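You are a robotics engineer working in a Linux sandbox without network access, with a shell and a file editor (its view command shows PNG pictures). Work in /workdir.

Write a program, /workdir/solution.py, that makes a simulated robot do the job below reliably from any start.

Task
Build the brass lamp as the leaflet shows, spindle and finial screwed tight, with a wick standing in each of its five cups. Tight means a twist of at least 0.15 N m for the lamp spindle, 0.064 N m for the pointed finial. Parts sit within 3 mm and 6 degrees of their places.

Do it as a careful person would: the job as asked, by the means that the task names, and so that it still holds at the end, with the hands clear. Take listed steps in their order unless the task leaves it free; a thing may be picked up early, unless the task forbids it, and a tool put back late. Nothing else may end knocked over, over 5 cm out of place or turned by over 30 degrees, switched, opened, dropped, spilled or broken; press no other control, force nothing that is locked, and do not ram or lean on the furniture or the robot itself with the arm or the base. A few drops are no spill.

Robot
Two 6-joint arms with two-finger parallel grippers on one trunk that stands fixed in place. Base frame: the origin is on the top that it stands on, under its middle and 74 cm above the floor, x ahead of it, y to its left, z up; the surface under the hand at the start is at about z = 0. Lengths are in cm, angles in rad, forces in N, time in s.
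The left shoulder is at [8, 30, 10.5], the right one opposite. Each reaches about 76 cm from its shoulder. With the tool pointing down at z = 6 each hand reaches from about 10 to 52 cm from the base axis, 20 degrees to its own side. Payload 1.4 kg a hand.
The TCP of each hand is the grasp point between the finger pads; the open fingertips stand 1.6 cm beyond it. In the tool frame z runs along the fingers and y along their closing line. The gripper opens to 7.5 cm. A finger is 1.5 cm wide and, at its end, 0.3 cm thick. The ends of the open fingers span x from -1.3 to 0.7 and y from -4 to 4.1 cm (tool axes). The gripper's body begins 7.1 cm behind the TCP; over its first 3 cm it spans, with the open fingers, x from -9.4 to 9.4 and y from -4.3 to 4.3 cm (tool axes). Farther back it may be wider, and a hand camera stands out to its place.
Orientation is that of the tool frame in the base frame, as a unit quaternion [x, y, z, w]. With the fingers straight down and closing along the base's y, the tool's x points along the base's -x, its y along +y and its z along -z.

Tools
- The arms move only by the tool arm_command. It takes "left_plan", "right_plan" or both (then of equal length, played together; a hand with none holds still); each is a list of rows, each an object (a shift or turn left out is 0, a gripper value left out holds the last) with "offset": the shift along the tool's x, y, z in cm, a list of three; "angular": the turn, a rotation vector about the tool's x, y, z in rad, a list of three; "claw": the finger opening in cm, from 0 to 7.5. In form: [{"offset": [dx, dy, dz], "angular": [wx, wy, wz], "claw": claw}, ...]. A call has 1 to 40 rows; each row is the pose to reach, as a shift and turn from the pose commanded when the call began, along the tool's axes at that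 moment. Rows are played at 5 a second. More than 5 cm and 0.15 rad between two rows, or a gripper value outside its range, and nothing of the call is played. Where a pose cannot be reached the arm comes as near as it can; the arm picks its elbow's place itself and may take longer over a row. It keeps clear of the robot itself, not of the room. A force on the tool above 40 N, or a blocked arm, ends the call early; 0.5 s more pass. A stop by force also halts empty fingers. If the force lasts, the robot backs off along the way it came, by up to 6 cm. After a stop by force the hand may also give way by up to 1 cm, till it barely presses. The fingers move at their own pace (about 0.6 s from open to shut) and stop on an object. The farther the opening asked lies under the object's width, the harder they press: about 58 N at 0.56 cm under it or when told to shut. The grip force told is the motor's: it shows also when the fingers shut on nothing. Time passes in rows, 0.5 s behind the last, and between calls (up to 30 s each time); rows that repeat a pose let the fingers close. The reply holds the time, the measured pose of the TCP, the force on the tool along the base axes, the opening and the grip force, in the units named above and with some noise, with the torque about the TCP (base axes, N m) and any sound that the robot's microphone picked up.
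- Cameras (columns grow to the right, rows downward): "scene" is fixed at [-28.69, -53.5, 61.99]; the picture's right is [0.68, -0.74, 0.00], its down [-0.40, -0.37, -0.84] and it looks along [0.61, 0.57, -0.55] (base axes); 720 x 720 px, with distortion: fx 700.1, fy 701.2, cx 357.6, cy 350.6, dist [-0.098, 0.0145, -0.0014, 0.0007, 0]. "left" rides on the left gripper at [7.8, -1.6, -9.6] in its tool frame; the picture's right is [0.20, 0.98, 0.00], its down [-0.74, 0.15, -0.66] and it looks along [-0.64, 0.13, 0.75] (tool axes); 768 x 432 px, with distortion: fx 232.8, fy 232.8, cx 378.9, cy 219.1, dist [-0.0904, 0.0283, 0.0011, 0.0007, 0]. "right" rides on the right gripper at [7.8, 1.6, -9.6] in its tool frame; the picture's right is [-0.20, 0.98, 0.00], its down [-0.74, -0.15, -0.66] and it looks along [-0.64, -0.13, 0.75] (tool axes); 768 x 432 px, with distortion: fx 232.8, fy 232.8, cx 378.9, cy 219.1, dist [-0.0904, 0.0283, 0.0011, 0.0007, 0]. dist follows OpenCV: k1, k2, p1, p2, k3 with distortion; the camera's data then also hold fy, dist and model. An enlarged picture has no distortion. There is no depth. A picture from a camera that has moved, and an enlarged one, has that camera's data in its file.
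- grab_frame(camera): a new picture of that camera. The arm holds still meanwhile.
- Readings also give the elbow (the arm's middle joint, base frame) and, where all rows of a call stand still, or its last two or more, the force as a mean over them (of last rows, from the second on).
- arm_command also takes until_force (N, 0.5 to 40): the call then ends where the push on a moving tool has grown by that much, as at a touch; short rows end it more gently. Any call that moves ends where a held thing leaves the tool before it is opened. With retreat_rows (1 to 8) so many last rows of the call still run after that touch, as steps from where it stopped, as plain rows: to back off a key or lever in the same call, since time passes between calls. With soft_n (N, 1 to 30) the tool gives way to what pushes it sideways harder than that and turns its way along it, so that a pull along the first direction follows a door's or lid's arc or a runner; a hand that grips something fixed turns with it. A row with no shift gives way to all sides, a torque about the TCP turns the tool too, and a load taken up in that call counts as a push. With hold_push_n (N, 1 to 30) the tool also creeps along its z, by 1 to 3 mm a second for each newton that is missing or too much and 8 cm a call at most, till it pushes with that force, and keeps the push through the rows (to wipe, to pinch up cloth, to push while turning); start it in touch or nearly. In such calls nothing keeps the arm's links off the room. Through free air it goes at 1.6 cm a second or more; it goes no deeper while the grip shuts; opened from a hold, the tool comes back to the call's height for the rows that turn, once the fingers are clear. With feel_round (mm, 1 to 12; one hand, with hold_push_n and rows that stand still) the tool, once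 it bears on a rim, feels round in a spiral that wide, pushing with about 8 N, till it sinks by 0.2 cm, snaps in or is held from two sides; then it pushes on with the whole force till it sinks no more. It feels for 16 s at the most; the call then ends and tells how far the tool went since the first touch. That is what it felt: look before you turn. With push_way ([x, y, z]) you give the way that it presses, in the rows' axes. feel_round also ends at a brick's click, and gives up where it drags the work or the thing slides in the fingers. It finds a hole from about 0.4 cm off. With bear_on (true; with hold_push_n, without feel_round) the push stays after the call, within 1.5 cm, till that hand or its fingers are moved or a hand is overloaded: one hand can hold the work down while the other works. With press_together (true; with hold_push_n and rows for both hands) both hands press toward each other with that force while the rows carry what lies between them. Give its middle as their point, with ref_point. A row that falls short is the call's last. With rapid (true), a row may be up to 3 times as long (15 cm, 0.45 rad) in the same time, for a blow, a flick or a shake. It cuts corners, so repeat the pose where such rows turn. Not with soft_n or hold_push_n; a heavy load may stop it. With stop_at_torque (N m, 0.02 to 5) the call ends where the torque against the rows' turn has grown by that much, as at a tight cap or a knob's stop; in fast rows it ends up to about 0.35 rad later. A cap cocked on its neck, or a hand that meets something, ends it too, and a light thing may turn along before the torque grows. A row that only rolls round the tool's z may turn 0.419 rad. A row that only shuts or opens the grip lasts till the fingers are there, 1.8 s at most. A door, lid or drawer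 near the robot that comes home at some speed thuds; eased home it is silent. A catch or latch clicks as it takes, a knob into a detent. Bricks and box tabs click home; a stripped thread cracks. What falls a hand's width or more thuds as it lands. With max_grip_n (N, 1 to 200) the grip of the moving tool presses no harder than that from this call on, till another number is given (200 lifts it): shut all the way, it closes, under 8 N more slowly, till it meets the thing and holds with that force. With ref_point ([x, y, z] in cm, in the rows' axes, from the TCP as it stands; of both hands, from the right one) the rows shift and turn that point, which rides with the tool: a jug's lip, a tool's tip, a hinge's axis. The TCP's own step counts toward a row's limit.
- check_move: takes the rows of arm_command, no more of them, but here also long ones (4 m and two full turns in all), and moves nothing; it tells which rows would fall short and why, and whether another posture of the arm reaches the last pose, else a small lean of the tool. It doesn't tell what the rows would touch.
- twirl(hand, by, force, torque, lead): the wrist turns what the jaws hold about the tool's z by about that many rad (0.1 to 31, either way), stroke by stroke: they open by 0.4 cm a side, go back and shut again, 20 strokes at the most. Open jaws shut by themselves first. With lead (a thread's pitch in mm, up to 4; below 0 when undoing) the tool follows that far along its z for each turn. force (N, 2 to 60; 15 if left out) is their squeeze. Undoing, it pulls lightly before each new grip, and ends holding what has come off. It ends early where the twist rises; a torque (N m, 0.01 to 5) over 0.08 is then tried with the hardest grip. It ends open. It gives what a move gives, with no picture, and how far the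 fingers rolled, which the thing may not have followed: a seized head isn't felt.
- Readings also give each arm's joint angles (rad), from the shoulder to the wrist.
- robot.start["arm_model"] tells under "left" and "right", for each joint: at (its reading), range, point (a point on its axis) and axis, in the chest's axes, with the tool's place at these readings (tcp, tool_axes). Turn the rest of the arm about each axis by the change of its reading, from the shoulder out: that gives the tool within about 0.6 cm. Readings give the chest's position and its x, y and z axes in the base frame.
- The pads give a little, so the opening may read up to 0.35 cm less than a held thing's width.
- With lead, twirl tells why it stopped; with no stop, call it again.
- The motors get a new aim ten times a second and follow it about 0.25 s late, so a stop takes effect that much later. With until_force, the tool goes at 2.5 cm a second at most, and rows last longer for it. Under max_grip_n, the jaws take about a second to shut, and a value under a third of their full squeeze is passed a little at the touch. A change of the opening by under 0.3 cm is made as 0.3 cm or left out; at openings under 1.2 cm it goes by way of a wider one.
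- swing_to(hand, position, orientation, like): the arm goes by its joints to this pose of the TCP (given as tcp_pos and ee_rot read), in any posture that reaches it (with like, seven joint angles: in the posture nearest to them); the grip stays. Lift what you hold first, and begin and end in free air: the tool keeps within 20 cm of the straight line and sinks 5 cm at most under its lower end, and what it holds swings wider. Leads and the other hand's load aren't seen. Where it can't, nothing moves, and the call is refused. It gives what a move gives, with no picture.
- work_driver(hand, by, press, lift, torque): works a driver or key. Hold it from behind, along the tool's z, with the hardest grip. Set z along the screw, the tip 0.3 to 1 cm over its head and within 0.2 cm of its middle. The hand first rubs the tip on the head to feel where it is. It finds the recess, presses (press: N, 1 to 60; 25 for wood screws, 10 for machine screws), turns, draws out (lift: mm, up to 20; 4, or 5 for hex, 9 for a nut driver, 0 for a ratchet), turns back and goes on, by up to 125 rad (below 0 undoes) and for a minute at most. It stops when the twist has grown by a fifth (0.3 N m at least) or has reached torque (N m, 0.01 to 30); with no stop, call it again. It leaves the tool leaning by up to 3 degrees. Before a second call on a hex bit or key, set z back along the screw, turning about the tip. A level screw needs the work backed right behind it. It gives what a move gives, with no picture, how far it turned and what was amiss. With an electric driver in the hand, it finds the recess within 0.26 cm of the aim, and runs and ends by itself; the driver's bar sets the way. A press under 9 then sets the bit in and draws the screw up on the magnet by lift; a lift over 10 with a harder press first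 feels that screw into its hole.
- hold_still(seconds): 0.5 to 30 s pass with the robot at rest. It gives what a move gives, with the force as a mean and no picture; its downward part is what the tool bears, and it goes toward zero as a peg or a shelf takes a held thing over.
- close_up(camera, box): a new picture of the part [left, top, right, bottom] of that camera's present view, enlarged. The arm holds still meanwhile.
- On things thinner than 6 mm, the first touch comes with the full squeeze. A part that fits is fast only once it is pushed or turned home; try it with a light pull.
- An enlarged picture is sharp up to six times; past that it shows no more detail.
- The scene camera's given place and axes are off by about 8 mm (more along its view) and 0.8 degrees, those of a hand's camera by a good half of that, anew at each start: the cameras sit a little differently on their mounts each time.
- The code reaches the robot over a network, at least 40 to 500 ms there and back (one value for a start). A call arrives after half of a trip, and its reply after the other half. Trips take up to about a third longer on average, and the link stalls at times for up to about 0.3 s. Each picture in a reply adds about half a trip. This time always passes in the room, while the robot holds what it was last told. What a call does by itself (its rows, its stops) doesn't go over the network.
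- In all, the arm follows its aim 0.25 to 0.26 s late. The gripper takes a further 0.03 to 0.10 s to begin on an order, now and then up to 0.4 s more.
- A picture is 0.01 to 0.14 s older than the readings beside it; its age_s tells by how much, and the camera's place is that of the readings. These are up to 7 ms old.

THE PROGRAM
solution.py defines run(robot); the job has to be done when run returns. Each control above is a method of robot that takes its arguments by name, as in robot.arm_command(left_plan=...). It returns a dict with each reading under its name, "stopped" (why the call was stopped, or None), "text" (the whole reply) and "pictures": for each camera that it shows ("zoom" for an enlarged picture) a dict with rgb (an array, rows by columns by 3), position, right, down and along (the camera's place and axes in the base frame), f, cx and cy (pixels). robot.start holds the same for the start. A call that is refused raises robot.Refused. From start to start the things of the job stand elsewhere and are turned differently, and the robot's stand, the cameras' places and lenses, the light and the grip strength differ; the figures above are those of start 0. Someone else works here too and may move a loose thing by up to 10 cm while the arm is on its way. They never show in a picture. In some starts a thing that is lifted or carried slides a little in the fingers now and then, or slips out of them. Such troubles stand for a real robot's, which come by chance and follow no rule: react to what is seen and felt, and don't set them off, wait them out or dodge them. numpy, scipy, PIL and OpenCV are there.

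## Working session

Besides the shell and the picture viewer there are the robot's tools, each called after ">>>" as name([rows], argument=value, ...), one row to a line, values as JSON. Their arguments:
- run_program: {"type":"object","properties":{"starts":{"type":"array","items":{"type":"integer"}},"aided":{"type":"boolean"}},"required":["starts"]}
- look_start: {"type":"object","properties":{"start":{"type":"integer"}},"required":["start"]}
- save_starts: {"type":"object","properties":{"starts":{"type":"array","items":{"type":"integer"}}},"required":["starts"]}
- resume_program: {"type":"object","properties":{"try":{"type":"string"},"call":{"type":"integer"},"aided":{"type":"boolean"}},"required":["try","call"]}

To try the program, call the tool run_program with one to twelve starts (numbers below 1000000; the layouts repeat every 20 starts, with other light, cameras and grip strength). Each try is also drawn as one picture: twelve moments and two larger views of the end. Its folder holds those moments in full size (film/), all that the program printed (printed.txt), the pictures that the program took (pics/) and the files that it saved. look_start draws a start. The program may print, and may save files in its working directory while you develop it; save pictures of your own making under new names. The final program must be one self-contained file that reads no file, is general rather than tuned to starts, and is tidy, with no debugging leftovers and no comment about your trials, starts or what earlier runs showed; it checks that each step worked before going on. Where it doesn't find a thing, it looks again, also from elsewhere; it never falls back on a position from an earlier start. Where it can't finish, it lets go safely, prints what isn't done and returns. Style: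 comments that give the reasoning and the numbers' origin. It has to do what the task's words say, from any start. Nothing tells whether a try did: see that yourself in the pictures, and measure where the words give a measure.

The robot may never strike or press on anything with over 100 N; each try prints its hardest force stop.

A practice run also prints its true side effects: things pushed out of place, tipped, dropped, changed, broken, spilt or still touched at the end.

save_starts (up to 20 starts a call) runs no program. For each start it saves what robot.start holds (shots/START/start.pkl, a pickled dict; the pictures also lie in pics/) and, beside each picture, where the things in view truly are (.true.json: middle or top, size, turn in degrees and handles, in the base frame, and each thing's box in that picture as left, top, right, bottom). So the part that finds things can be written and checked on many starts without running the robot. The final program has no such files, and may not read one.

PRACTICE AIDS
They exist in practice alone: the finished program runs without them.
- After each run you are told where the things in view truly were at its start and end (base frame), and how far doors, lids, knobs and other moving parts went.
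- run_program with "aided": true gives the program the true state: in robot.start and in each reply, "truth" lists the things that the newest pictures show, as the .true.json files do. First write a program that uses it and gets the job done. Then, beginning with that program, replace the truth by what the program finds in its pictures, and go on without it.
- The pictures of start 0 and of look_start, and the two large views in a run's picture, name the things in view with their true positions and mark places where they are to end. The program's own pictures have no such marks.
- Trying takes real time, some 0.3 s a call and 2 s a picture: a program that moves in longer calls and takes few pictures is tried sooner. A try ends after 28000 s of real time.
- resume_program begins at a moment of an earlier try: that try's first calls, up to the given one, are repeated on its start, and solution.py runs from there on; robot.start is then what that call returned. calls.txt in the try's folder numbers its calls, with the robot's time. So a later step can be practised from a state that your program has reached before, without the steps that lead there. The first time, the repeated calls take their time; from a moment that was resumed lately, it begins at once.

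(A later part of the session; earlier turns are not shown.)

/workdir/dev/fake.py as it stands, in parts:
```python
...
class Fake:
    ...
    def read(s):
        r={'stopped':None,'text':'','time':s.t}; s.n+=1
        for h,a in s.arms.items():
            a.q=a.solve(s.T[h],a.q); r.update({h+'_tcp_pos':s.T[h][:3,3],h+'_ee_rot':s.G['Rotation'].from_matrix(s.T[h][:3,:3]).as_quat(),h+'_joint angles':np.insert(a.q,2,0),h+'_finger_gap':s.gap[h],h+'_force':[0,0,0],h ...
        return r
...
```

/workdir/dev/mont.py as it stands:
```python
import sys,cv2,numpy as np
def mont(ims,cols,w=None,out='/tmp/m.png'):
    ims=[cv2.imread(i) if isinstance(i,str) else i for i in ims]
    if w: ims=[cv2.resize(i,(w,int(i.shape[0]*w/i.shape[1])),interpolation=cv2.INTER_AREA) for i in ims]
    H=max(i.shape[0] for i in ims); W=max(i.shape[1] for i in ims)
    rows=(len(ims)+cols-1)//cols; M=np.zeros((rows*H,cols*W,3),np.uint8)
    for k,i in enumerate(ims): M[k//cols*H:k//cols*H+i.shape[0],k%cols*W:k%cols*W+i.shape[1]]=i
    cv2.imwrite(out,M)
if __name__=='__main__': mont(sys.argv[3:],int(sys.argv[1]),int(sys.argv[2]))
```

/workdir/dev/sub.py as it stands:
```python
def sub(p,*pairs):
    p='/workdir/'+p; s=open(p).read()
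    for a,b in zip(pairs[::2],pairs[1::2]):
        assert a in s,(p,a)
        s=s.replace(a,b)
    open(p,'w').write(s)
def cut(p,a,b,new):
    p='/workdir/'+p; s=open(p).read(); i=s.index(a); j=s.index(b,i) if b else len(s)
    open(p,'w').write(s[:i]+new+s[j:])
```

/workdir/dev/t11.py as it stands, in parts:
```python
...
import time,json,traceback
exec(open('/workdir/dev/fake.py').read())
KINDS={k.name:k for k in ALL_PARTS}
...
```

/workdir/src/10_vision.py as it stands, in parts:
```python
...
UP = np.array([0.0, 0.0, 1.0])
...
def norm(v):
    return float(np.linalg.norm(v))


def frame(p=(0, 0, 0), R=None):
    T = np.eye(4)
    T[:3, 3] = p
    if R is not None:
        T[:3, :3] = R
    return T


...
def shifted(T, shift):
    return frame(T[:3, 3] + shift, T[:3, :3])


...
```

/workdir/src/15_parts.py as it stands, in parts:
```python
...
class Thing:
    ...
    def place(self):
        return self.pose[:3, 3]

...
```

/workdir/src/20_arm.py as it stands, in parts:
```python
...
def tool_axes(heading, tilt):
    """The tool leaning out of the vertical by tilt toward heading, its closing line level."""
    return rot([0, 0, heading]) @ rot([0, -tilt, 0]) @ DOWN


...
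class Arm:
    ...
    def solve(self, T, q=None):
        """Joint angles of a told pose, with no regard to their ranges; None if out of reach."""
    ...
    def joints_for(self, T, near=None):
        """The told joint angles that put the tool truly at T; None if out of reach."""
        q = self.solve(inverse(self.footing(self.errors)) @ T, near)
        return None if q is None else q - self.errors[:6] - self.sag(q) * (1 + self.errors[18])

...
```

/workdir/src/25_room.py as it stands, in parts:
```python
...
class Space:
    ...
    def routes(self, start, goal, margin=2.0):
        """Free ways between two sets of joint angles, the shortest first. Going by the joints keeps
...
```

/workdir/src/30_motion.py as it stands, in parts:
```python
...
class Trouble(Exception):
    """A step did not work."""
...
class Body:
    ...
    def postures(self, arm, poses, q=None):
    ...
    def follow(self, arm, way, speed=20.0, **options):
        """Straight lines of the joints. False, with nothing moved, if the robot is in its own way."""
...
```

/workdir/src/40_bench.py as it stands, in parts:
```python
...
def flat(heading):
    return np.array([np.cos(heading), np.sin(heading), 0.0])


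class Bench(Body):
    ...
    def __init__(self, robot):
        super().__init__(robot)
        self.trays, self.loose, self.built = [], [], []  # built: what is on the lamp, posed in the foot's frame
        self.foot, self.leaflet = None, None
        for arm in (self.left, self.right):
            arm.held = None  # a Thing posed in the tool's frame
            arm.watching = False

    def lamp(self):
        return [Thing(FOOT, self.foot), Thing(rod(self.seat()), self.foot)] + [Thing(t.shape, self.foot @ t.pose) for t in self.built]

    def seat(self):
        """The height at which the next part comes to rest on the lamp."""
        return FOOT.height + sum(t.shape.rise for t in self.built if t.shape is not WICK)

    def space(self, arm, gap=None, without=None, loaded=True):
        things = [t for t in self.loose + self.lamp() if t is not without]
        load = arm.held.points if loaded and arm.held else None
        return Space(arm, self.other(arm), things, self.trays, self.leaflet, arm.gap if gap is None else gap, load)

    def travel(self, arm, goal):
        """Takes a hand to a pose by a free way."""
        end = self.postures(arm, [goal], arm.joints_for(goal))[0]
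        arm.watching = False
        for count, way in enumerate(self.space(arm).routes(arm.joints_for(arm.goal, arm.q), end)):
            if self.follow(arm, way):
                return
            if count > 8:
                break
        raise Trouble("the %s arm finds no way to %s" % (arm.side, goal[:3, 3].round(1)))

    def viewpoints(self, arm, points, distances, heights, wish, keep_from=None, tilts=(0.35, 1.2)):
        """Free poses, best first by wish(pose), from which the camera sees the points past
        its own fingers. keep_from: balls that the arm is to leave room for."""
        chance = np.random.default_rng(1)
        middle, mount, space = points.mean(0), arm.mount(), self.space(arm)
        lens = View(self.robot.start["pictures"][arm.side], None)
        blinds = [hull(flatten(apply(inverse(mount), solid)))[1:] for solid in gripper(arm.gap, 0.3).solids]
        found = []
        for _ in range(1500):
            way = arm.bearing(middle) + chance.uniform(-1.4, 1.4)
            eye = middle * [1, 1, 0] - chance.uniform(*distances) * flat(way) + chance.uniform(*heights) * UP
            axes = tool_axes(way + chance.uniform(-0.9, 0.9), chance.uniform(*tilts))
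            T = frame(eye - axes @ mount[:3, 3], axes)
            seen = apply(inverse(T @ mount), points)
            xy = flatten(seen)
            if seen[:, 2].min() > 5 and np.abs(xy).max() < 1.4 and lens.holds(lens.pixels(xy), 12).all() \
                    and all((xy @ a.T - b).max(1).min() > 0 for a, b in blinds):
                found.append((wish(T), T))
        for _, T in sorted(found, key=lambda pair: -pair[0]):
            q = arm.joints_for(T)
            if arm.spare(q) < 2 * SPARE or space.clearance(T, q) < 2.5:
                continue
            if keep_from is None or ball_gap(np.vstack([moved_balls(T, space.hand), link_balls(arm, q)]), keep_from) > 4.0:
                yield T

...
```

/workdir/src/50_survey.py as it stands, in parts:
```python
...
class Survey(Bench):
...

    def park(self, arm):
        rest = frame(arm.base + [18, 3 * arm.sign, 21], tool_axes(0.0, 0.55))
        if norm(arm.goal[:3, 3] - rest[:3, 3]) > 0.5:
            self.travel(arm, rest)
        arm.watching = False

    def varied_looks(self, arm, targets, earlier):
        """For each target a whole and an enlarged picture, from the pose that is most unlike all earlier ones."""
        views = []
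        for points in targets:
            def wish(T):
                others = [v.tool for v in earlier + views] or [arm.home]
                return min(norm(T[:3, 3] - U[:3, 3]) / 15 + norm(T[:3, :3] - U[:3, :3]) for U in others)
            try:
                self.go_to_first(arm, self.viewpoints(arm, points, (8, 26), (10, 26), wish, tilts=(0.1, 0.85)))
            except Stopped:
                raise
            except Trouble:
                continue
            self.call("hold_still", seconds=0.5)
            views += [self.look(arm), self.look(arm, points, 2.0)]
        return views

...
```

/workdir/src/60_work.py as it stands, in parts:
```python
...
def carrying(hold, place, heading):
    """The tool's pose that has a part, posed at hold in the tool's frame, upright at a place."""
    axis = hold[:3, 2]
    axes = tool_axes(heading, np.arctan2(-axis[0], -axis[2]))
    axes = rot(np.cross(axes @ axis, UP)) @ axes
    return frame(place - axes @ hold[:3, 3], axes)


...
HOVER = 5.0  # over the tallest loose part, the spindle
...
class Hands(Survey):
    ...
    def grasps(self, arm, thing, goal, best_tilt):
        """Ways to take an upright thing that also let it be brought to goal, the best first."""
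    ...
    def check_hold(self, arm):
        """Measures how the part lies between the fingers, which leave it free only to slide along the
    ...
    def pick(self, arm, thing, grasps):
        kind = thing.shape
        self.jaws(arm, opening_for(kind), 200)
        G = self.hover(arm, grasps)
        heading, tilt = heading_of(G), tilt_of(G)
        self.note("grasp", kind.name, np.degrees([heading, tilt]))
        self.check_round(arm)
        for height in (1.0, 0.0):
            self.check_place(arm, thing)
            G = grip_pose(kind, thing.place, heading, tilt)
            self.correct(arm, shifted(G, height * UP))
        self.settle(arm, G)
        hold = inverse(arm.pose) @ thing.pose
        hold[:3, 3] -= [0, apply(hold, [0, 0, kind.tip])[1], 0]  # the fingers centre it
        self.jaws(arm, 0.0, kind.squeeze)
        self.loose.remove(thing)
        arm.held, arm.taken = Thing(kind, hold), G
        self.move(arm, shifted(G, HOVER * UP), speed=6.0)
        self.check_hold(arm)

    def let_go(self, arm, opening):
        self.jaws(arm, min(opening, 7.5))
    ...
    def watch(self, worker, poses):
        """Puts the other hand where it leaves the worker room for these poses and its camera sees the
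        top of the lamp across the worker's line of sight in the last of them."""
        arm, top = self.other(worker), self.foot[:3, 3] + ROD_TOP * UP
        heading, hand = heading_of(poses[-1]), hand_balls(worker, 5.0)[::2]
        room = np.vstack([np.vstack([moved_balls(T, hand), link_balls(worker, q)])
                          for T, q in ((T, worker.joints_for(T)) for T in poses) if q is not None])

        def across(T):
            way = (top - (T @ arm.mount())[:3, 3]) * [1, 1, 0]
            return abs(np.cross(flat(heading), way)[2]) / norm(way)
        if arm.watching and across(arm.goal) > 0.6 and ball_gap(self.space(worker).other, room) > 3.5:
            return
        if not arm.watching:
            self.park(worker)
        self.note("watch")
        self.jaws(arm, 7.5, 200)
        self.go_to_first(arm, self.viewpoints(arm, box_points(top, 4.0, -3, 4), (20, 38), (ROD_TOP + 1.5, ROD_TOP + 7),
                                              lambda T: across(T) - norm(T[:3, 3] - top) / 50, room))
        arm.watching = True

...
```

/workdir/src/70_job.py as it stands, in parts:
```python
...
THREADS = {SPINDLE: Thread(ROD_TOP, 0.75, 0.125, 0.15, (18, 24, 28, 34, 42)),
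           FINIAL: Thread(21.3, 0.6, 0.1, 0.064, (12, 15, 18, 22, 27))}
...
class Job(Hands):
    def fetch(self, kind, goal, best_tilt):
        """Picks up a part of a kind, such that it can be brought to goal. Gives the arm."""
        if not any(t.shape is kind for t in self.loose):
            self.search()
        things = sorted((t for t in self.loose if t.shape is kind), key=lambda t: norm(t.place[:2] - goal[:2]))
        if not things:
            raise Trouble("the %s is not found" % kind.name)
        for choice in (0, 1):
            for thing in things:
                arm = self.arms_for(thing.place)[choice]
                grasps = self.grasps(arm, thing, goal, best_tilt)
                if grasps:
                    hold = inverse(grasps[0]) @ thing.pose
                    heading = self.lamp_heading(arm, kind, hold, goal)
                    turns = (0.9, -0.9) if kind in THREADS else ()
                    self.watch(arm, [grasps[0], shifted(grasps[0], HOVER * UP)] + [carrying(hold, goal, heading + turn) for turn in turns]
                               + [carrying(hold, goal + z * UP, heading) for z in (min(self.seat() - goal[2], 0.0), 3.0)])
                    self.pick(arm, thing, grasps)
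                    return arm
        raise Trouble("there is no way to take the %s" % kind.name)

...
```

```bash
cd /workdir; python3 - <<'E'
exec(open('dev/sub.py').read())
cut('src/50_survey.py','    def park(self, arm):','    def varied_looks','')
cut('src/40_bench.py','    def travel(self, arm, goal):','    def viewpoints','''    def travel(self, arm, goal, first_call=True):
        """Takes a hand to a pose by a free way. If there is none, an idle other arm makes room."""
        end, other = self.postures(arm, [goal], arm.joints_for(goal))[0], self.other(arm)
        arm.watching = False
        for way in itertools.islice(self.space(arm).routes(arm.joints_for(arm.goal, arm.q), end), 10):
            if self.follow(arm, way):
                return
        if first_call and not other.held and norm(other.goal[:3, 3] - other.rest[:3, 3]) > 0.5:
            self.travel(other, other.rest, False)
            return self.travel(arm, goal, False)
        raise Trouble("the %s arm finds no way to %s" % (arm.side, goal[:3, 3].round(1)))

    def park(self, arm):
        if norm(arm.goal[:3, 3] - arm.rest[:3, 3]) > 0.5:
            self.travel(arm, arm.rest)

''')
sub('src/40_bench.py','''            arm.watching = False

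    def lamp''','''            arm.watching = False
            arm.rest = frame(arm.base + 19 * flat(0.5 * arm.sign) + 21 * UP, tool_axes(0.4 * arm.sign, 0.55))

    def lamp''')
sub('src/60_work.py','''        if not arm.watching:
            self.park(worker)
''','')
sub('src/70_job.py','''        self.check_hold(arm)
        return heading
''','''        self.watch(arm, self.poses_at_lamp(arm.held.shape, arm.held.pose, place, heading))
        self.check_hold(arm)
        return heading
''','''                    turns = (0.9, -0.9) if kind in THREADS else ()
                    self.watch(arm, [grasps[0], shifted(grasps[0], HOVER * UP)] + [carrying(hold, goal, heading + turn) for turn in turns]
                               + [carrying(hold, goal + z * UP, heading) for z in (min(self.seat() - goal[2], 0.0), 3.0)])
''','''                    self.watch(arm, [grasps[0], shifted(grasps[0], HOVER * UP)] + self.poses_at_lamp(kind, hold, goal, heading))
''','''    def fetch(self''','''    def poses_at_lamp(self, kind, hold, place, heading):
        """The poses that a hand needs room for to put a part on the lamp."""
        swings = [carrying(hold, place, heading + turn) for turn in (0.9, -0.9) if kind in THREADS]
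        return swings + [carrying(hold, place + z * UP, heading) for z in (min(self.seat() - place[2], 0.0), 3.0)]

    def fetch(self''')
sub('dev/fake.py',"last=S\n","last=S; s.arms[h].q=s.arms[h].solve(s.T[h]@S,s.arms[h].q)\n")
E
export OMP_NUM_THREADS=1; (timeout 560 python3 dev/t11.py 0 1 2 3 4 5 6 8 > /tmp/a.txt 2>&1 & timeout 560 python3 dev/t11.py 10 11 12 14 15 17 18 > /tmp/b.txt 2>&1; wait); cat /tmp/a.txt /tmp/b.txt | sed 's/ drip.*lotu[^W]*/ /; s/ghee //g; s/TROUBLE.*FAIL/FAIL/; s/five.*sweep//' | cut -c1-300; dev/mk.sh
```

```text
0 18s sim 460 W W  t50 120 46/25 >r44 W 24/34 >r35 0/34 >r47 -15/34 >r62 -30/34 >r52
1 22s sim 461 W W  t54 120 W -69/34 >l-36 W 6/34 >r37 -7/34 >r42 -23/34 >r54 -38/34 >r46
2 21s sim 460 W W  t46 114 W 50/38 >r102 W 43/38 >r33 22/34 >r56 -2/34 >r70 -18/34 >r63
3 19s sim 455 W W  t46 114 W -68/34 >l-38 W 16/34 >r37 -9/34 >r42 -24/34 >r55 -39/34 >r46
4 22s sim 453 W W  t50 114 W -66/34 >l-43 W 15/38 >r25 -9/34 >r40 -23/34 >r52 -38/34 >r44
5 17s sim 450 W W  t50 120 22/25 >r48 W -2/34 >r39 -18/34 >r41 -33/34 >r56 -35/34 >r44
6 20s sim 478 W W  t46 114 W 18/42 >r119 W -7/34 >r52 -27/22 >r60 -111/25 >r69 -72/34 >r56
8 22s sim 463 W W  t54 103 W -64/34 >l-46 W 36/46 >r29 13/34 >r44 0/34 >r56 -13/34 >r49
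10 27s sim 466 W W  t54 88 W -60/34 >l-23 W -64/34 >l-60 W 43/38 >r61 22/34 >r49 -1/34 >r56
11 23s sim 475 W W  t46 114 W 47/38 >r21 W 41/38 >r91 21/34 >r68 -1/34 >r54 -15/34 >r61
12 19s sim 445 W W  t50 114 53/46 >r94 46/42 >r24 36/34 >r48 0/34 >r60 -13/34 >r53
14 22s sim 472 W W  t54 103 W -67/34 >l-27 W 57/46 >r81 W 38/34 >r66 16/34 >r54 -8/34 >r60
15 19s sim 343 W W  t50 120 W -71/34 FAIL the left arm finds no way to [40.7  0.2 21.5]
17 19s sim 456 W W  t50 120 W -69/34 >l-40 W 3/34 >r39 -10/34 >r43 -25/34 >r56 -27/34 >r47
18 20s sim 473 W W  t50 111 W 55/46 >r27 W 50/42 >r88 43/34 >r73 23/34 >r61 0/34 >r68
```

>>> run_program(starts=[0,3,10,13], aided=true)

```text
start 0: the program ran to its end; ended at 439 s after 353 calls; force stops 0; side effects: none; picture: runs/015_start0/film.png
truly, at the start (base frame, cm): lamp foot middle [27.5, 1.4, 9.2], turned 82.0 degrees; drip dish middle [36.7, 34.6, 1.2], turned -95.0 degrees; bell piece middle [25.4, 21.2, 1.5], turned -95.0 degrees; vase piece middle [37.3, 19.6, 2.0], turned -95.0 degrees; fluted ball middle [26.1, 37.2, 1.4], turned -95.0 degrees; wide ring middle [25.9, 29.2, 1.0], turned -95.0 degrees; lotus piece middle [33.3, 25.3, 1.5], turned -95.0 degrees; five-cup oil dish middle [34.9, -27.2, 1.1], turned -85.0 degrees; ghee wick middle [22.9, -12.3, 1.9], turned 95.0 degrees; ghee wick middle [23.4, -17.3, 1.9], turned 95.0 degrees; ghee wick middle [24.2, -27.2, 1.9], turned 95.0 degrees; ghee wick middle [24.6, -32.2, 1.9], turned 95.0 degrees; lamp spindle middle [36.7, -12.7, 2.6], turned 95.0 degrees; pointed finial middle [30.2, -13.2, 2.4], turned 95.0 degrees; red tray middle [32.1, 28.6, 0.6], turned -95.0 degrees; red tray middle [30.9, -21.7, 0.6], turned -85.0 degrees
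truly, at the end (base frame, cm): lamp foot middle [27.5, 1.4, 9.2], turned 82.0 degrees; drip dish middle [27.4, 1.4, 4.0], turned -180.0 degrees; bell piece middle [27.5, 1.4, 5.9], turned -87.0 degrees; vase piece middle [27.4, 1.4, 8.6], turned -132.0 degrees; fluted ball middle [27.5, 1.4, 11.2], turned 173.0 degrees; wide ring middle [27.4, 27.0, 1.0], turned -101.0 degrees; lotus piece middle [33.3, 25.3, 1.5], turned -95.0 degrees; five-cup oil dish middle [34.9, -27.2, 1.1], turned -85.0 degrees; ghee wick middle [22.9, -12.3, 1.9], turned 95.0 degrees; ghee wick middle [23.4, -17.3, 1.9], turned 95.0 degrees; ghee wick middle [23.8, -22.2, 1.9], turned 95.0 degrees; ghee wick middle [27.4, -30.5, 1.9], turned 107.0 degrees; ghee wick middle [24.6, -32.2, 1.9], turned 95.0 degrees; lamp spindle middle [36.7, -12.7, 2.6], turned 95.0 degrees; pointed finial middle [30.2, -13.2, 2.4], turned 95.0 degrees; red tray middle [32.1, 28.6, 0.6], turned -95.0 degrees
146 206s STOP arm_command stopped in row 12 (left hand): the held thing left the tool; the commanded pose is now the
146 206s HEARD heard: thud
146 206s TROUBLE stopped in row 12 (left hand): the held thing left the tool; the commanded pose is now the measured one
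333 412s STOP arm_command stopped in row 5 (left hand): the held thing left the tool; the commanded pose is now the 
333 412s TROUBLE stopped in row 5 (left hand): the held thing left the tool; the commanded pose is now the measured one
353 439s TROUBLE there is no way to take the wide ring
Not done: there is no way to take the wide ring
calls 353 sim 439 real 388 cpu 49

start 3: the program ran to its end; ended at 1192 s after 752 calls; force stops 0; side effects: none; picture: runs/015_start3/film.png
truly, at the start (base frame, cm): lamp foot middle [33.3, 1.9, 9.2], turned 37.0 degrees; drip dish middle [33.8, 34.3, 1.2], turned -88.0 degrees; bell piece middle [24.4, 19.5, 1.5], turned -88.0 degrees; vase piece middle [36.4, 19.5, 2.0], turned -88.0 degrees; fluted ball middle [23.0, 35.5, 1.4], turned -88.0 degrees; wide ring middle [23.9, 27.5, 1.0], turned -88.0 degrees; lotus piece middle [31.7, 24.6, 1.5], turned -88.0 degrees; five-cup oil dish middle [35.5, -30.3, 1.1], turned -86.0 degrees; ghee wick middle [23.6, -15.4, 1.9], turned 94.0 degrees; ghee wick middle [24.0, -20.3, 1.9], turned 94.0 degrees; ghee wick middle [24.4, -25.3, 1.9], turned 94.0 degrees; ghee wick middle [24.8, -30.3, 1.9], turned 94.0 degrees; ghee wick middle [25.2, -35.3, 1.9], turned 94.0 degrees; lamp spindle middle [37.4, -15.8, 2.6], turned 94.0 degrees; pointed finial middle [30.9, -16.3, 2.4], turned 94.0 degrees; red tray middle [31.6, -24.8, 0.6], turned -86.0 degrees
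truly, at the end (base frame, cm): lamp foot middle [33.2, 1.9, 9.2], turned 36.0 degrees; drip dish middle [33.1, 1.9, 4.0], turned -143.0 degrees; bell piece middle [33.2, 1.9, 5.9], turned -62.0 degrees; five-cup oil dish middle [33.5, 2.4, 16.3], turned -34.0 degrees; ghee wick middle [23.6, -15.4, 1.9], turned 94.0 degrees; ghee wick middle [24.0, -20.3, 1.9], turned 94.0 degrees; ghee wick middle [24.4, -25.3, 1.9], turned 94.0 degrees; ghee wick middle [24.8, -30.3, 1.9], turned 94.0 degrees; ghee wick middle [25.2, -35.3, 1.9], turned 94.0 degrees; lamp spindle middle [33.2, 1.9, 19.1], turned 88.0 degrees; pointed finial middle [33.2, 1.9, 22.4], turned 114.0 degrees; red tray middle [31.6, -24.8, 0.6], turned -86.0 degrees; lamp leaflet middle [60.4, 0.4, 13.3], turned -88.0 degrees; yellow tray middle [14.0, -71.5, 1.8], turned -90.0 degrees; red tray middle [30.1, 27.7, 0.6], turned -88.0 degrees
749 1182s TROUBLE the ghee wick is not where it was
Not done: the left arm finds no way to [22.7 39.1 21. ]
calls 752 sim 1192 real 2105 cpu 76

start 10: the program ran to its end; ended at 190 s after 155 calls; force stops 0; side effects: bl drip is still touched; picture: runs/015_start10/film.png
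truly, at the start (base frame, cm): lamp foot middle [34.9, 11.9, 9.2], turned -6.0 degrees; drip dish middle [35.5, 41.9, 1.2], turned -90.0 degrees; bell piece middle [25.5, 27.5, 1.5], turned -90.0 degrees; vase piece middle [37.5, 27.0, 2.0], turned -90.0 degrees; fluted ball middle [24.7, 43.5, 1.4], turned -90.0 degrees; wide ring middle [25.3, 35.5, 1.0], turned -90.0 degrees; lotus piece middle [33.0, 32.3, 1.5], turned -90.0 degrees; five-cup oil dish middle [34.2, -19.4, 1.1], turned -95.0 degrees; ghee wick middle [24.9, -2.8, 1.9], turned 85.0 degrees; ghee wick middle [24.4, -7.8, 1.9], turned 85.0 degrees; ghee wick middle [24.0, -12.7, 1.9], turned 85.0 degrees; ghee wick middle [23.6, -17.7, 1.9], turned 85.0 degrees; ghee wick middle [23.2, -22.7, 1.9], turned 85.0 degrees; lamp spindle middle [38.4, -5.4, 2.6], turned 85.0 degrees; pointed finial middle [31.9, -4.9, 2.4], turned 85.0 degrees; red tray middle [31.5, 35.5, 0.6], turned -90.0 degrees
truly, at the end (base frame, cm): lamp foot middle [34.9, 11.9, 9.2], turned -6.0 degrees; drip dish middle [35.2, 11.7, 19.0], turned -138.0 degrees; bell piece middle [25.5, 27.5, 1.5], turned -90.0 degrees; vase piece middle [37.5, 27.0, 2.0], turned -90.0 degrees; fluted ball middle [24.7, 43.5, 1.4], turned -90.0 degrees; wide ring middle [25.3, 35.5, 1.0], turned -90.0 degrees; lotus piece middle [33.0, 32.3, 1.5], turned -90.0 degrees; five-cup oil dish middle [34.2, -19.4, 1.1], turned -95.0 degrees; ghee wick middle [24.9, -2.8, 1.9], turned 85.0 degrees; ghee wick middle [24.4, -7.8, 1.9], turned 85.0 degrees; ghee wick middle [24.0, -12.7, 1.9], turned 85.0 degrees; pointed finial middle [31.9, -4.9, 2.4], turned 85.0 degrees; lamp leaflet middle [60.0, 8.4, 13.3], turned -97.0 degrees; red tray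 middle [31.2, -13.4, 0.6], turned -95.0 degrees; red tray middle [31.5, 35.5, 0.6], turned -90.0 degrees
155 190s TROUBLE the drip dish does not lie in the fingers as it should
Not done: the drip dish does not lie in the fingers as it should
calls 155 sim 190 real 169 cpu 36

start 13: the program ran to its end; ended at 255 s after 186 calls; force stops 0; side effects: bl drip is still touched; picture: runs/015_start13/film.png
truly, at the start (base frame, cm): lamp foot middle [27.8, 2.8, 9.2], turned 160.0 degrees; drip dish middle [35.3, 32.3, 1.2], turned -89.0 degrees; bell piece middle [25.5, 17.7, 1.5], turned -89.0 degrees; vase piece middle [37.5, 17.4, 2.0], turned -89.0 degrees; fluted ball middle [24.5, 33.7, 1.4], turned -89.0 degrees; wide ring middle [25.2, 25.7, 1.0], turned -89.0 degrees; lotus piece middle [32.9, 22.6, 1.5], turned -89.0 degrees; five-cup oil dish middle [33.7, -30.1, 1.1], turned -96.0 degrees; ghee wick middle [24.6, -13.3, 1.9], turned 84.0 degrees; ghee wick middle [24.1, -18.3, 1.9], turned 84.0 degrees; ghee wick middle [23.6, -23.3, 1.9], turned 84.0 degrees; ghee wick middle [23.1, -28.2, 1.9], turned 84.0 degrees; ghee wick middle [22.6, -33.2, 1.9], turned 84.0 degrees; lamp spindle middle [38.1, -16.2, 2.6], turned 84.0 degrees; pointed finial middle [31.6, -15.5, 2.4], turned 84.0 degrees; red tray middle [31.4, 25.8, 0.6], turned -89.0 degrees
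truly, at the end (base frame, cm): lamp foot middle [27.8, 2.8, 9.2], turned 160.0 degrees; drip dish middle [27.5, 3.2, 19.8], turned -147.0 degrees; bell piece middle [25.5, 17.7, 1.5], turned -89.0 degrees; vase piece middle [37.5, 17.4, 2.0], turned -89.0 degrees; fluted ball middle [24.5, 33.7, 1.4], turned -89.0 degrees; wide ring middle [25.2, 25.7, 1.0], turned -89.0 degrees; lotus piece middle [32.9, 22.6, 1.5], turned -89.0 degrees; five-cup oil dish middle [33.7, -30.1, 1.1], turned -96.0 degrees; ghee wick middle [23.6, -23.3, 1.9], turned 84.0 degrees; ghee wick middle [23.1, -28.2, 1.9], turned 84.0 degrees; ghee wick middle [22.6, -33.2, 1.9], turned 84.0 degrees; lamp spindle middle [38.1, -16.2, 2.6], turned 84.0 degrees; pointed finial middle [31.6, -15.5, 2.4], turned 84.0 degrees; red tray middle [30.8, -24.0, 0.6], turned -96.0 degrees; red tray middle [31.4, 25.8, 0.6], turned -89.0 degrees; lamp leaflet middle [56.6, 2.1, 13.3], turned -96.0 degrees
186 255s TROUBLE the drip dish does not lie in the fingers as it should
Not done: the drip dish does not lie in the fingers as it should
calls 186 sim 255 real 219 cpu 43
```

```bash
cd /workdir; grep -v " near \| sink " runs/015_start0/notes.txt | cut -c1-200 | tail -n +1 | awk 'NR<=14 || /TROUBLE|STOP|search|round|seated|grasp|hold/' | head -70; echo; tail -8 runs/015_start10/notes.txt | cut -c1-200; tail -6 runs/015_start13/notes.txt | cut -c1-200
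```

```text
128 167s SURVEYED 14
128 167s watch
135 193s grasp drip dish [ 9.18 46.  ]
137 193s place drip dish [ 0.03 -0.21  0.11  0.01] [0.99] [128]
139 196s place drip dish [ 0.08  0.08 -0.   -0.01] [0.91] [130]
144 202s hold drip dish [ 0.17 -0.01  0.01  0.01  0.01 -0.01  0.02] [0.74] [127] 2.11
146 206s STOP arm_command stopped in row 12 (left hand): the held thing left the tool; the commanded pose is now the
146 206s HEARD heard: thud
146 206s TROUBLE stopped in row 12 (left hand): the held thing left the tool; the commanded pose is now the measured one
148 209s search [28.96  3.57] ['drip dish']
166 230s watch
173 240s grasp drip dish [-26.15  46.  ]
175 240s place drip dish [ 0.11 -0.18  0.12 -0.01] [0.83] [119]
177 243s place drip dish [ 0.24  0.01 -0.05 -0.03] [0.54] [133]
182 248s hold drip dish [ 0.15  0.01 -0.33  0.01  0.01 -0.01  0.01] [0.8] [127] 2.16
185 252s hold drip dish [ 0.01 -0.   -0.01  0.    0.   -0.    0.01] [0.86] [128] 2.16
196 260s hold drip dish [ 0.01 -0.   -0.02  0.    0.    0.   -0.01] [0.9] [128] 2.16
203 270s seated drip dish (array([-0.05,  0.07, -0.05]), 0.2587626286921176)
210 279s grasp bell piece [-62.06  46.  ]
221 289s hold bell piece [ 0.28  0.03  0.17 -0.    0.03  0.    0.  ] [0.72] [108] 2.14
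224 293s hold bell piece [ 0.04 -0.02 -0.17 -0.   -0.02  0.    0.01] [0.91] [111] 2.14
235 302s hold bell piece [ 0.03 -0.   -0.05  0.    0.04 -0.   -0.02] [0.75] [110] 2.14
243 314s seated bell piece (array([ 0.02, -0.02, -0.03]), 0.31030806881269596)
250 321s grasp vase piece [-19.09  34.  ]
261 332s hold vase piece [ 0.05 -0.01 -0.04  0.    0.01 -0.    0.01] [0.91] [124] 3.12
264 335s hold vase piece [-0.   -0.    0.   -0.   -0.   -0.    0.02] [0.88] [125] 3.12
275 344s hold vase piece [ 0.02 -0.   -0.04 -0.    0.01  0.    0.02] [0.87] [123] 3.12
282 354s seated vase piece (array([ 0.  , -0.07,  0.  ]), 0.13647071649136988)
286 360s grasp fluted ball [32.89 34.  ]
297 371s hold fluted ball [ 0.12  0.02 -0.07 -0.    0.16  0.   -0.01] [0.63] [108] 3.05
300 375s hold fluted ball [ 0.07 -0.   -0.05  0.01 -0.05 -0.01 -0.02] [0.76] [112] 3.05
310 383s hold fluted ball [-0.03  0.    0.02  0.    0.12 -0.    0.05] [0.63] [109] 3.05
316 393s seated fluted ball (array([ 0.19, -0.13, -0.07]), 2.8979865922632766)
323 401s grasp wide ring [21.47 34.  ]
331 409s hold wide ring [ 0.06  0.01  0.03 -0.   -0.    0.    0.01] [0.63] [115] 4.94
333 412s STOP arm_command stopped in row 5 (left hand): the held thing left the tool; the commanded pose is now the 
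333 412s TROUBLE stopped in row 5 (left hand): the held thing left the tool; the commanded pose is now the measured one
335 416s search [27.85 22.42] ['wide ring']
353 439s round lotus piece 0.78
353 439s TROUBLE there is no way to take the wide ring

141 177s hold drip dish [ 0.06  0.    0.    0.    0.   -0.    0.  ] [0.68] [128] 2.12
144 181s hold drip dish [ 0.02  0.01 -0.04 -0.    0.    0.   -0.01] [0.9] [128] 2.12
147 183s lamp drip dish [-0.    0.    0.    0.   -0.   -0.   -0.02  0.12  0.09  0.12 -0.01 -0.06 -0.02  0.09] [0.82 0.83 0.47 0.86] [128  34 147  29]
152 187s sink [0.01 0.   0.15] [-1.  -0.6 -0.6]
153 188s sink [ 0.14 -0.16  0.25] [-1.3  0.6  0.1]
154 190s sink [ 0.18 -0.27  0.5 ] [-3.3  1.5  6.3]
155 190s hold drip dish [ 0.13  0.11 -0.04 -0.01  0.28  0.02 -0.  ] [0.38] [148] 2.10
155 190s TROUBLE the drip dish does not lie in the fingers as it should
178 246s lamp drip dish [ 0.01 -0.   -0.02  0.    0.   -0.   -0.   -0.07  0.01 -0.05  0.02 -0.07 -0.1  -0.05] [0.76 0.86 0.26 0.84] [130  35 138  41]
183 252s sink [ 0.04 -0.07  0.27] [-1.7  1.3  0.6]
184 254s sink [ 0.27 -0.4   0.59] [-1.4  0.9  4.7]
184 254s blocked
186 255s hold drip dish [ 0.09  0.02  0.07 -0.    0.04  0.   -0.  ] [0.39] [132] 2.15
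186 255s TROUBLE the drip dish does not lie in the fingers as it should
```

View /workdir/runs/015_start0/film.png

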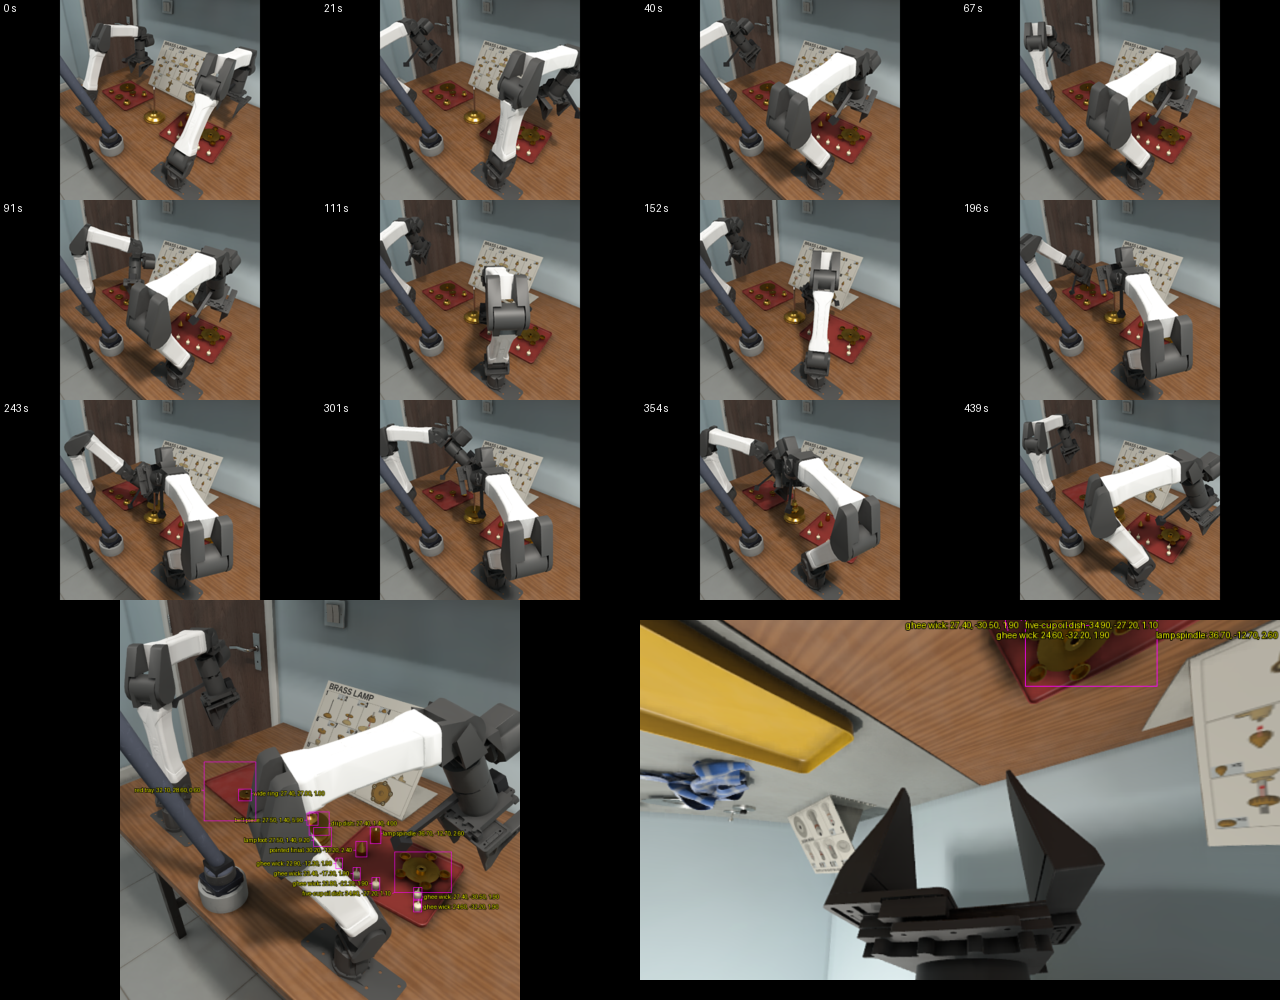

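```bash
cd /workdir; ls runs/015_start10/*.jpg runs/015_start13/*.jpg; python3 dev/mont.py 1 1500 runs/015_start10/fit_0147.jpg runs/015_start13/fit_0178.jpg; cat > dev/tr.py <<'E'
import pickle,sys,numpy as np
run,name=sys.argv[1],sys.argv[2]; a,b=map(int,sys.argv[3:5]) if len(sys.argv)>3 else (0,9999)
L=pickle.load(open(f'/workdir/runs/{run}/log.pkl','rb')); last=None
for i,l in enumerate(L[a:b],a+1):
    t=[(u['centre'],u['yaw'],u['tilt']) for u in l[2].get('truth') or [] if name in u['name']]
    if t and t!=last: print(i,l[0],l[2].get('time'),t,l[2].get('left_tcp_pos'),l[2].get('left_finger_gap'),l[2].get('right_tcp_pos'),l[2].get('right_finger_gap')); last=t
E
python3 dev/tr.py 015_start0 drip 138 175; python3 dev/tr.py 015_start0 ring 325 353; python3 dev/tr.py 015_start10 drip 143 160;  python3 dev/tr.py 015_start13 drip 174 190; python3 - <<'E'
import pickle
L=pickle.load(open('/workdir/runs/015_start0/log.pkl','rb'))
for i,l in enumerate(L):
    t=[u['centre'] for u in l[2].get('truth') or [] if 'wick' in u['name'] and -31<u['centre'][1]<-25]
    if t and t!=globals().get('last'): print(i,l[0],l[2].get('time'),t,l[2].get('right_tcp_pos')); last=t
for i in (145,332): print(len(L[i][1]['left_plan']),L[i][2]['text'][:1200].replace('\n','; ')[:700])
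E
```

```text
runs/015_start10/fit_0147.jpg
runs/015_start13/fit_0167.jpg
runs/015_start13/fit_0178.jpg
139 close_up None [([36.7, 34.6, 1.2], -95.0, 0)] None None None None
143 arm_command 201.6 [([36.3, 34.7, 5.8], -95.0, 1)] [35.75, 34.65, 7.36] 2.11 [17.97, -3.72, 25.96] 7.49
144 close_up None [([36.2, 34.7, 5.8], -95.0, 2)] None None None None
145 check_move None [([36.1, 34.7, 5.8], -95.0, 2)] None None None None
146 arm_command 205.7 [([35.3, 8.1, 0.8], -151.0, 1)] [30.07, 4.06, 22.88] 0.0 [17.97, -3.7, 25.97] 7.49
326 arm_command 403.9 [([25.9, 29.2, 1.0], -95.0, 0)] [24.84, 29.0, 2.94] 6.62 [19.72, -7.29, 25.73] 7.49
330 arm_command 409.2 [([25.9, 29.3, 5.7], -95.0, 0)] [25.5, 28.93, 6.88] 4.94 [19.72, -7.29, 25.71] 7.49
333 arm_command 412.4 [([27.4, 27.0, 1.0], -101.0, 0)] [28.72, 22.26, 12.68] 0.0 [19.71, -7.28, 25.69] 7.49
144 close_up None [([34.6, 11.9, 22.0], -134.0, 1)] None None None None
145 arm_command 182.6 [([34.5, 12.0, 19.8], -133.0, 2)] [34.52, 12.33, 21.83] 2.12 [26.59, 5.51, 23.38] 7.5
146 close_up None [([34.5, 12.0, 19.8], -133.0, 1)] None None None None
148 arm_command 183.7 [([34.8, 11.9, 19.4], -133.0, 0)] [34.72, 12.25, 21.45] 2.12 [26.59, 5.51, 23.38] 7.5
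149 arm_command 184.6 [([35.1, 11.8, 19.7], -133.0, 0)] [35.06, 12.07, 21.71] 2.12 [26.59, 5.51, 23.38] 7.5
150 arm_command 185.4 [([35.2, 11.8, 19.7], -133.0, 1)] [35.08, 12.15, 21.73] 2.12 [26.59, 5.51, 23.38] 7.5
151 arm_command 186.2 [([35.1, 11.9, 19.5], -133.0, 0)] [34.92, 12.04, 21.56] 2.12 [26.59, 5.52, 23.38] 7.5
152 arm_command 187.2 [([35.1, 11.8, 19.3], -133.0, 0)] [34.96, 12.08, 21.27] 2.12 [26.59, 5.52, 23.38] 7.5
153 arm_command 188.3 [([35.1, 11.7, 19.0], -137.0, 10)] [35.08, 11.91, 20.97] 2.1 [26.59, 5.52, 23.38] 7.5
154 arm_command 189.9 [([35.2, 11.7, 19.0], -138.0, 16)] [35.12, 11.8, 20.82] 2.1 [26.58, 5.52, 23.38] 7.5
175 close_up None [([27.6, 3.0, 19.9], -146.0, 4)] None None None None
176 arm_command 246.1 [([27.4, 3.4, 19.7], -146.0, 2)] [27.35, 4.0, 21.28] 2.15 [19.79, -4.58, 21.79] 7.5
177 close_up None [([27.5, 3.3, 19.8], -146.0, 2)] None None None None
178 close_up None [([27.5, 3.2, 19.8], -146.0, 1)] None None None None
179 arm_command 247.6 [([27.7, 2.9, 19.4], -146.0, 0)] [27.68, 3.54, 20.94] 2.15 [19.79, -4.58, 21.8] 7.5
180 arm_command 248.5 [([28.0, 2.6, 19.4], -146.0, 1)] [27.86, 3.21, 20.99] 2.15 [19.79, -4.57, 21.8] 7.5
182 arm_command 250.2 [([28.0, 2.5, 19.6], -147.0, 1)] [27.92, 3.1, 21.18] 2.15 [19.79, -4.57, 21.8] 7.5
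183 arm_command 251.9 [([27.9, 2.6, 19.2], -147.0, 1)] [27.84, 3.25, 20.7] 2.15 [19.8, -4.57, 21.81] 7.5
184 arm_command 253.6 [([28.2, 2.3, 19.2], -147.0, 2)] [28.08, 2.91, 20.62] 2.15 [19.8, -4.57, 21.81] 7.5
185 arm_command 254.7 [([27.7, 3.0, 19.9], -147.0, 6)] [27.64, 3.59, 21.44] 2.15 [19.8, -4.57, 21.81] 7.5
186 close_up None [([27.5, 3.2, 19.8], -147.0, 6)] None None None None
0 check_move None [[24.2, -27.2, 1.9]] None
96 hold_still 125.8 [[27.4, -30.5, 1.9]] [24.39, -27.83, 7.81]
13 time: 205.7; left_tcp_pos: [30.07, 4.06, 22.88]; left_ee_rot: [0.374, 0.833, -0.179, 0.365]; left_force: [-1.3, 0.1, -1.7]; left_wrist_torque: [-0.05, -0.02, 0.02]; left_finger_gap: 0.0; left_grasp_force: 43.9; left_joint angles: [0.796, -0.23, 0.0, 1.799, 0.735, 1.51, -0.021]; left_elbow: [3.2, 32.9, 36.19]; right_tcp_pos: [17.97, -3.7, 25.97]; right_ee_rot: [-0.447, 0.685, 0.321, 0.477]; right_force: [0.9, -0.2, 0.4]; right_wrist_torque: [-0.05, -0.01, 0.02]; right_finger_gap: 7.49; right_grasp_force: 0.1; right_joint angles: [1.115, -0.75, 0.0, 2.222, 0.445, 1.518, -0.003]; right_elbow: [-1.09, -44.4, 29.8]; left joints allow a turn about the tool's z of: [2.094, -2.094]; chest position: 
14 time: 412.4; left_tcp_pos: [28.72, 22.26, 12.68]; left_ee_rot: [-0.007, 0.96, -0.01, 0.279]; left_force: [-0.4, -0.2, 0.6]; left_wrist_torque: [-0.02, 0.01, -0.02]; left_finger_gap: 0.0; left_grasp_force: 0.1; left_joint angles: [0.4, -0.469, 0.0, 2.225, 0.852, 1.766, 0.361]; left_elbow: [-3.21, 33.88, 34.01]; right_tcp_pos: [19.71, -7.28, 25.69]; right_ee_rot: [-0.409, 0.754, 0.253, 0.447]; right_force: [-0.2, -0.5, 0.1]; right_wrist_torque: [0.0, 0.0, -0.01]; right_finger_gap: 7.49; right_grasp_force: 0.0; right_joint angles: [1.033, -0.723, 0.0, 2.101, 0.684, 1.588, 0.028]; right_elbow: [-1.89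, -43.31, 30.3]; left joints allow a turn about the tool's z of: [2.618, -1.745]; chest position:
```

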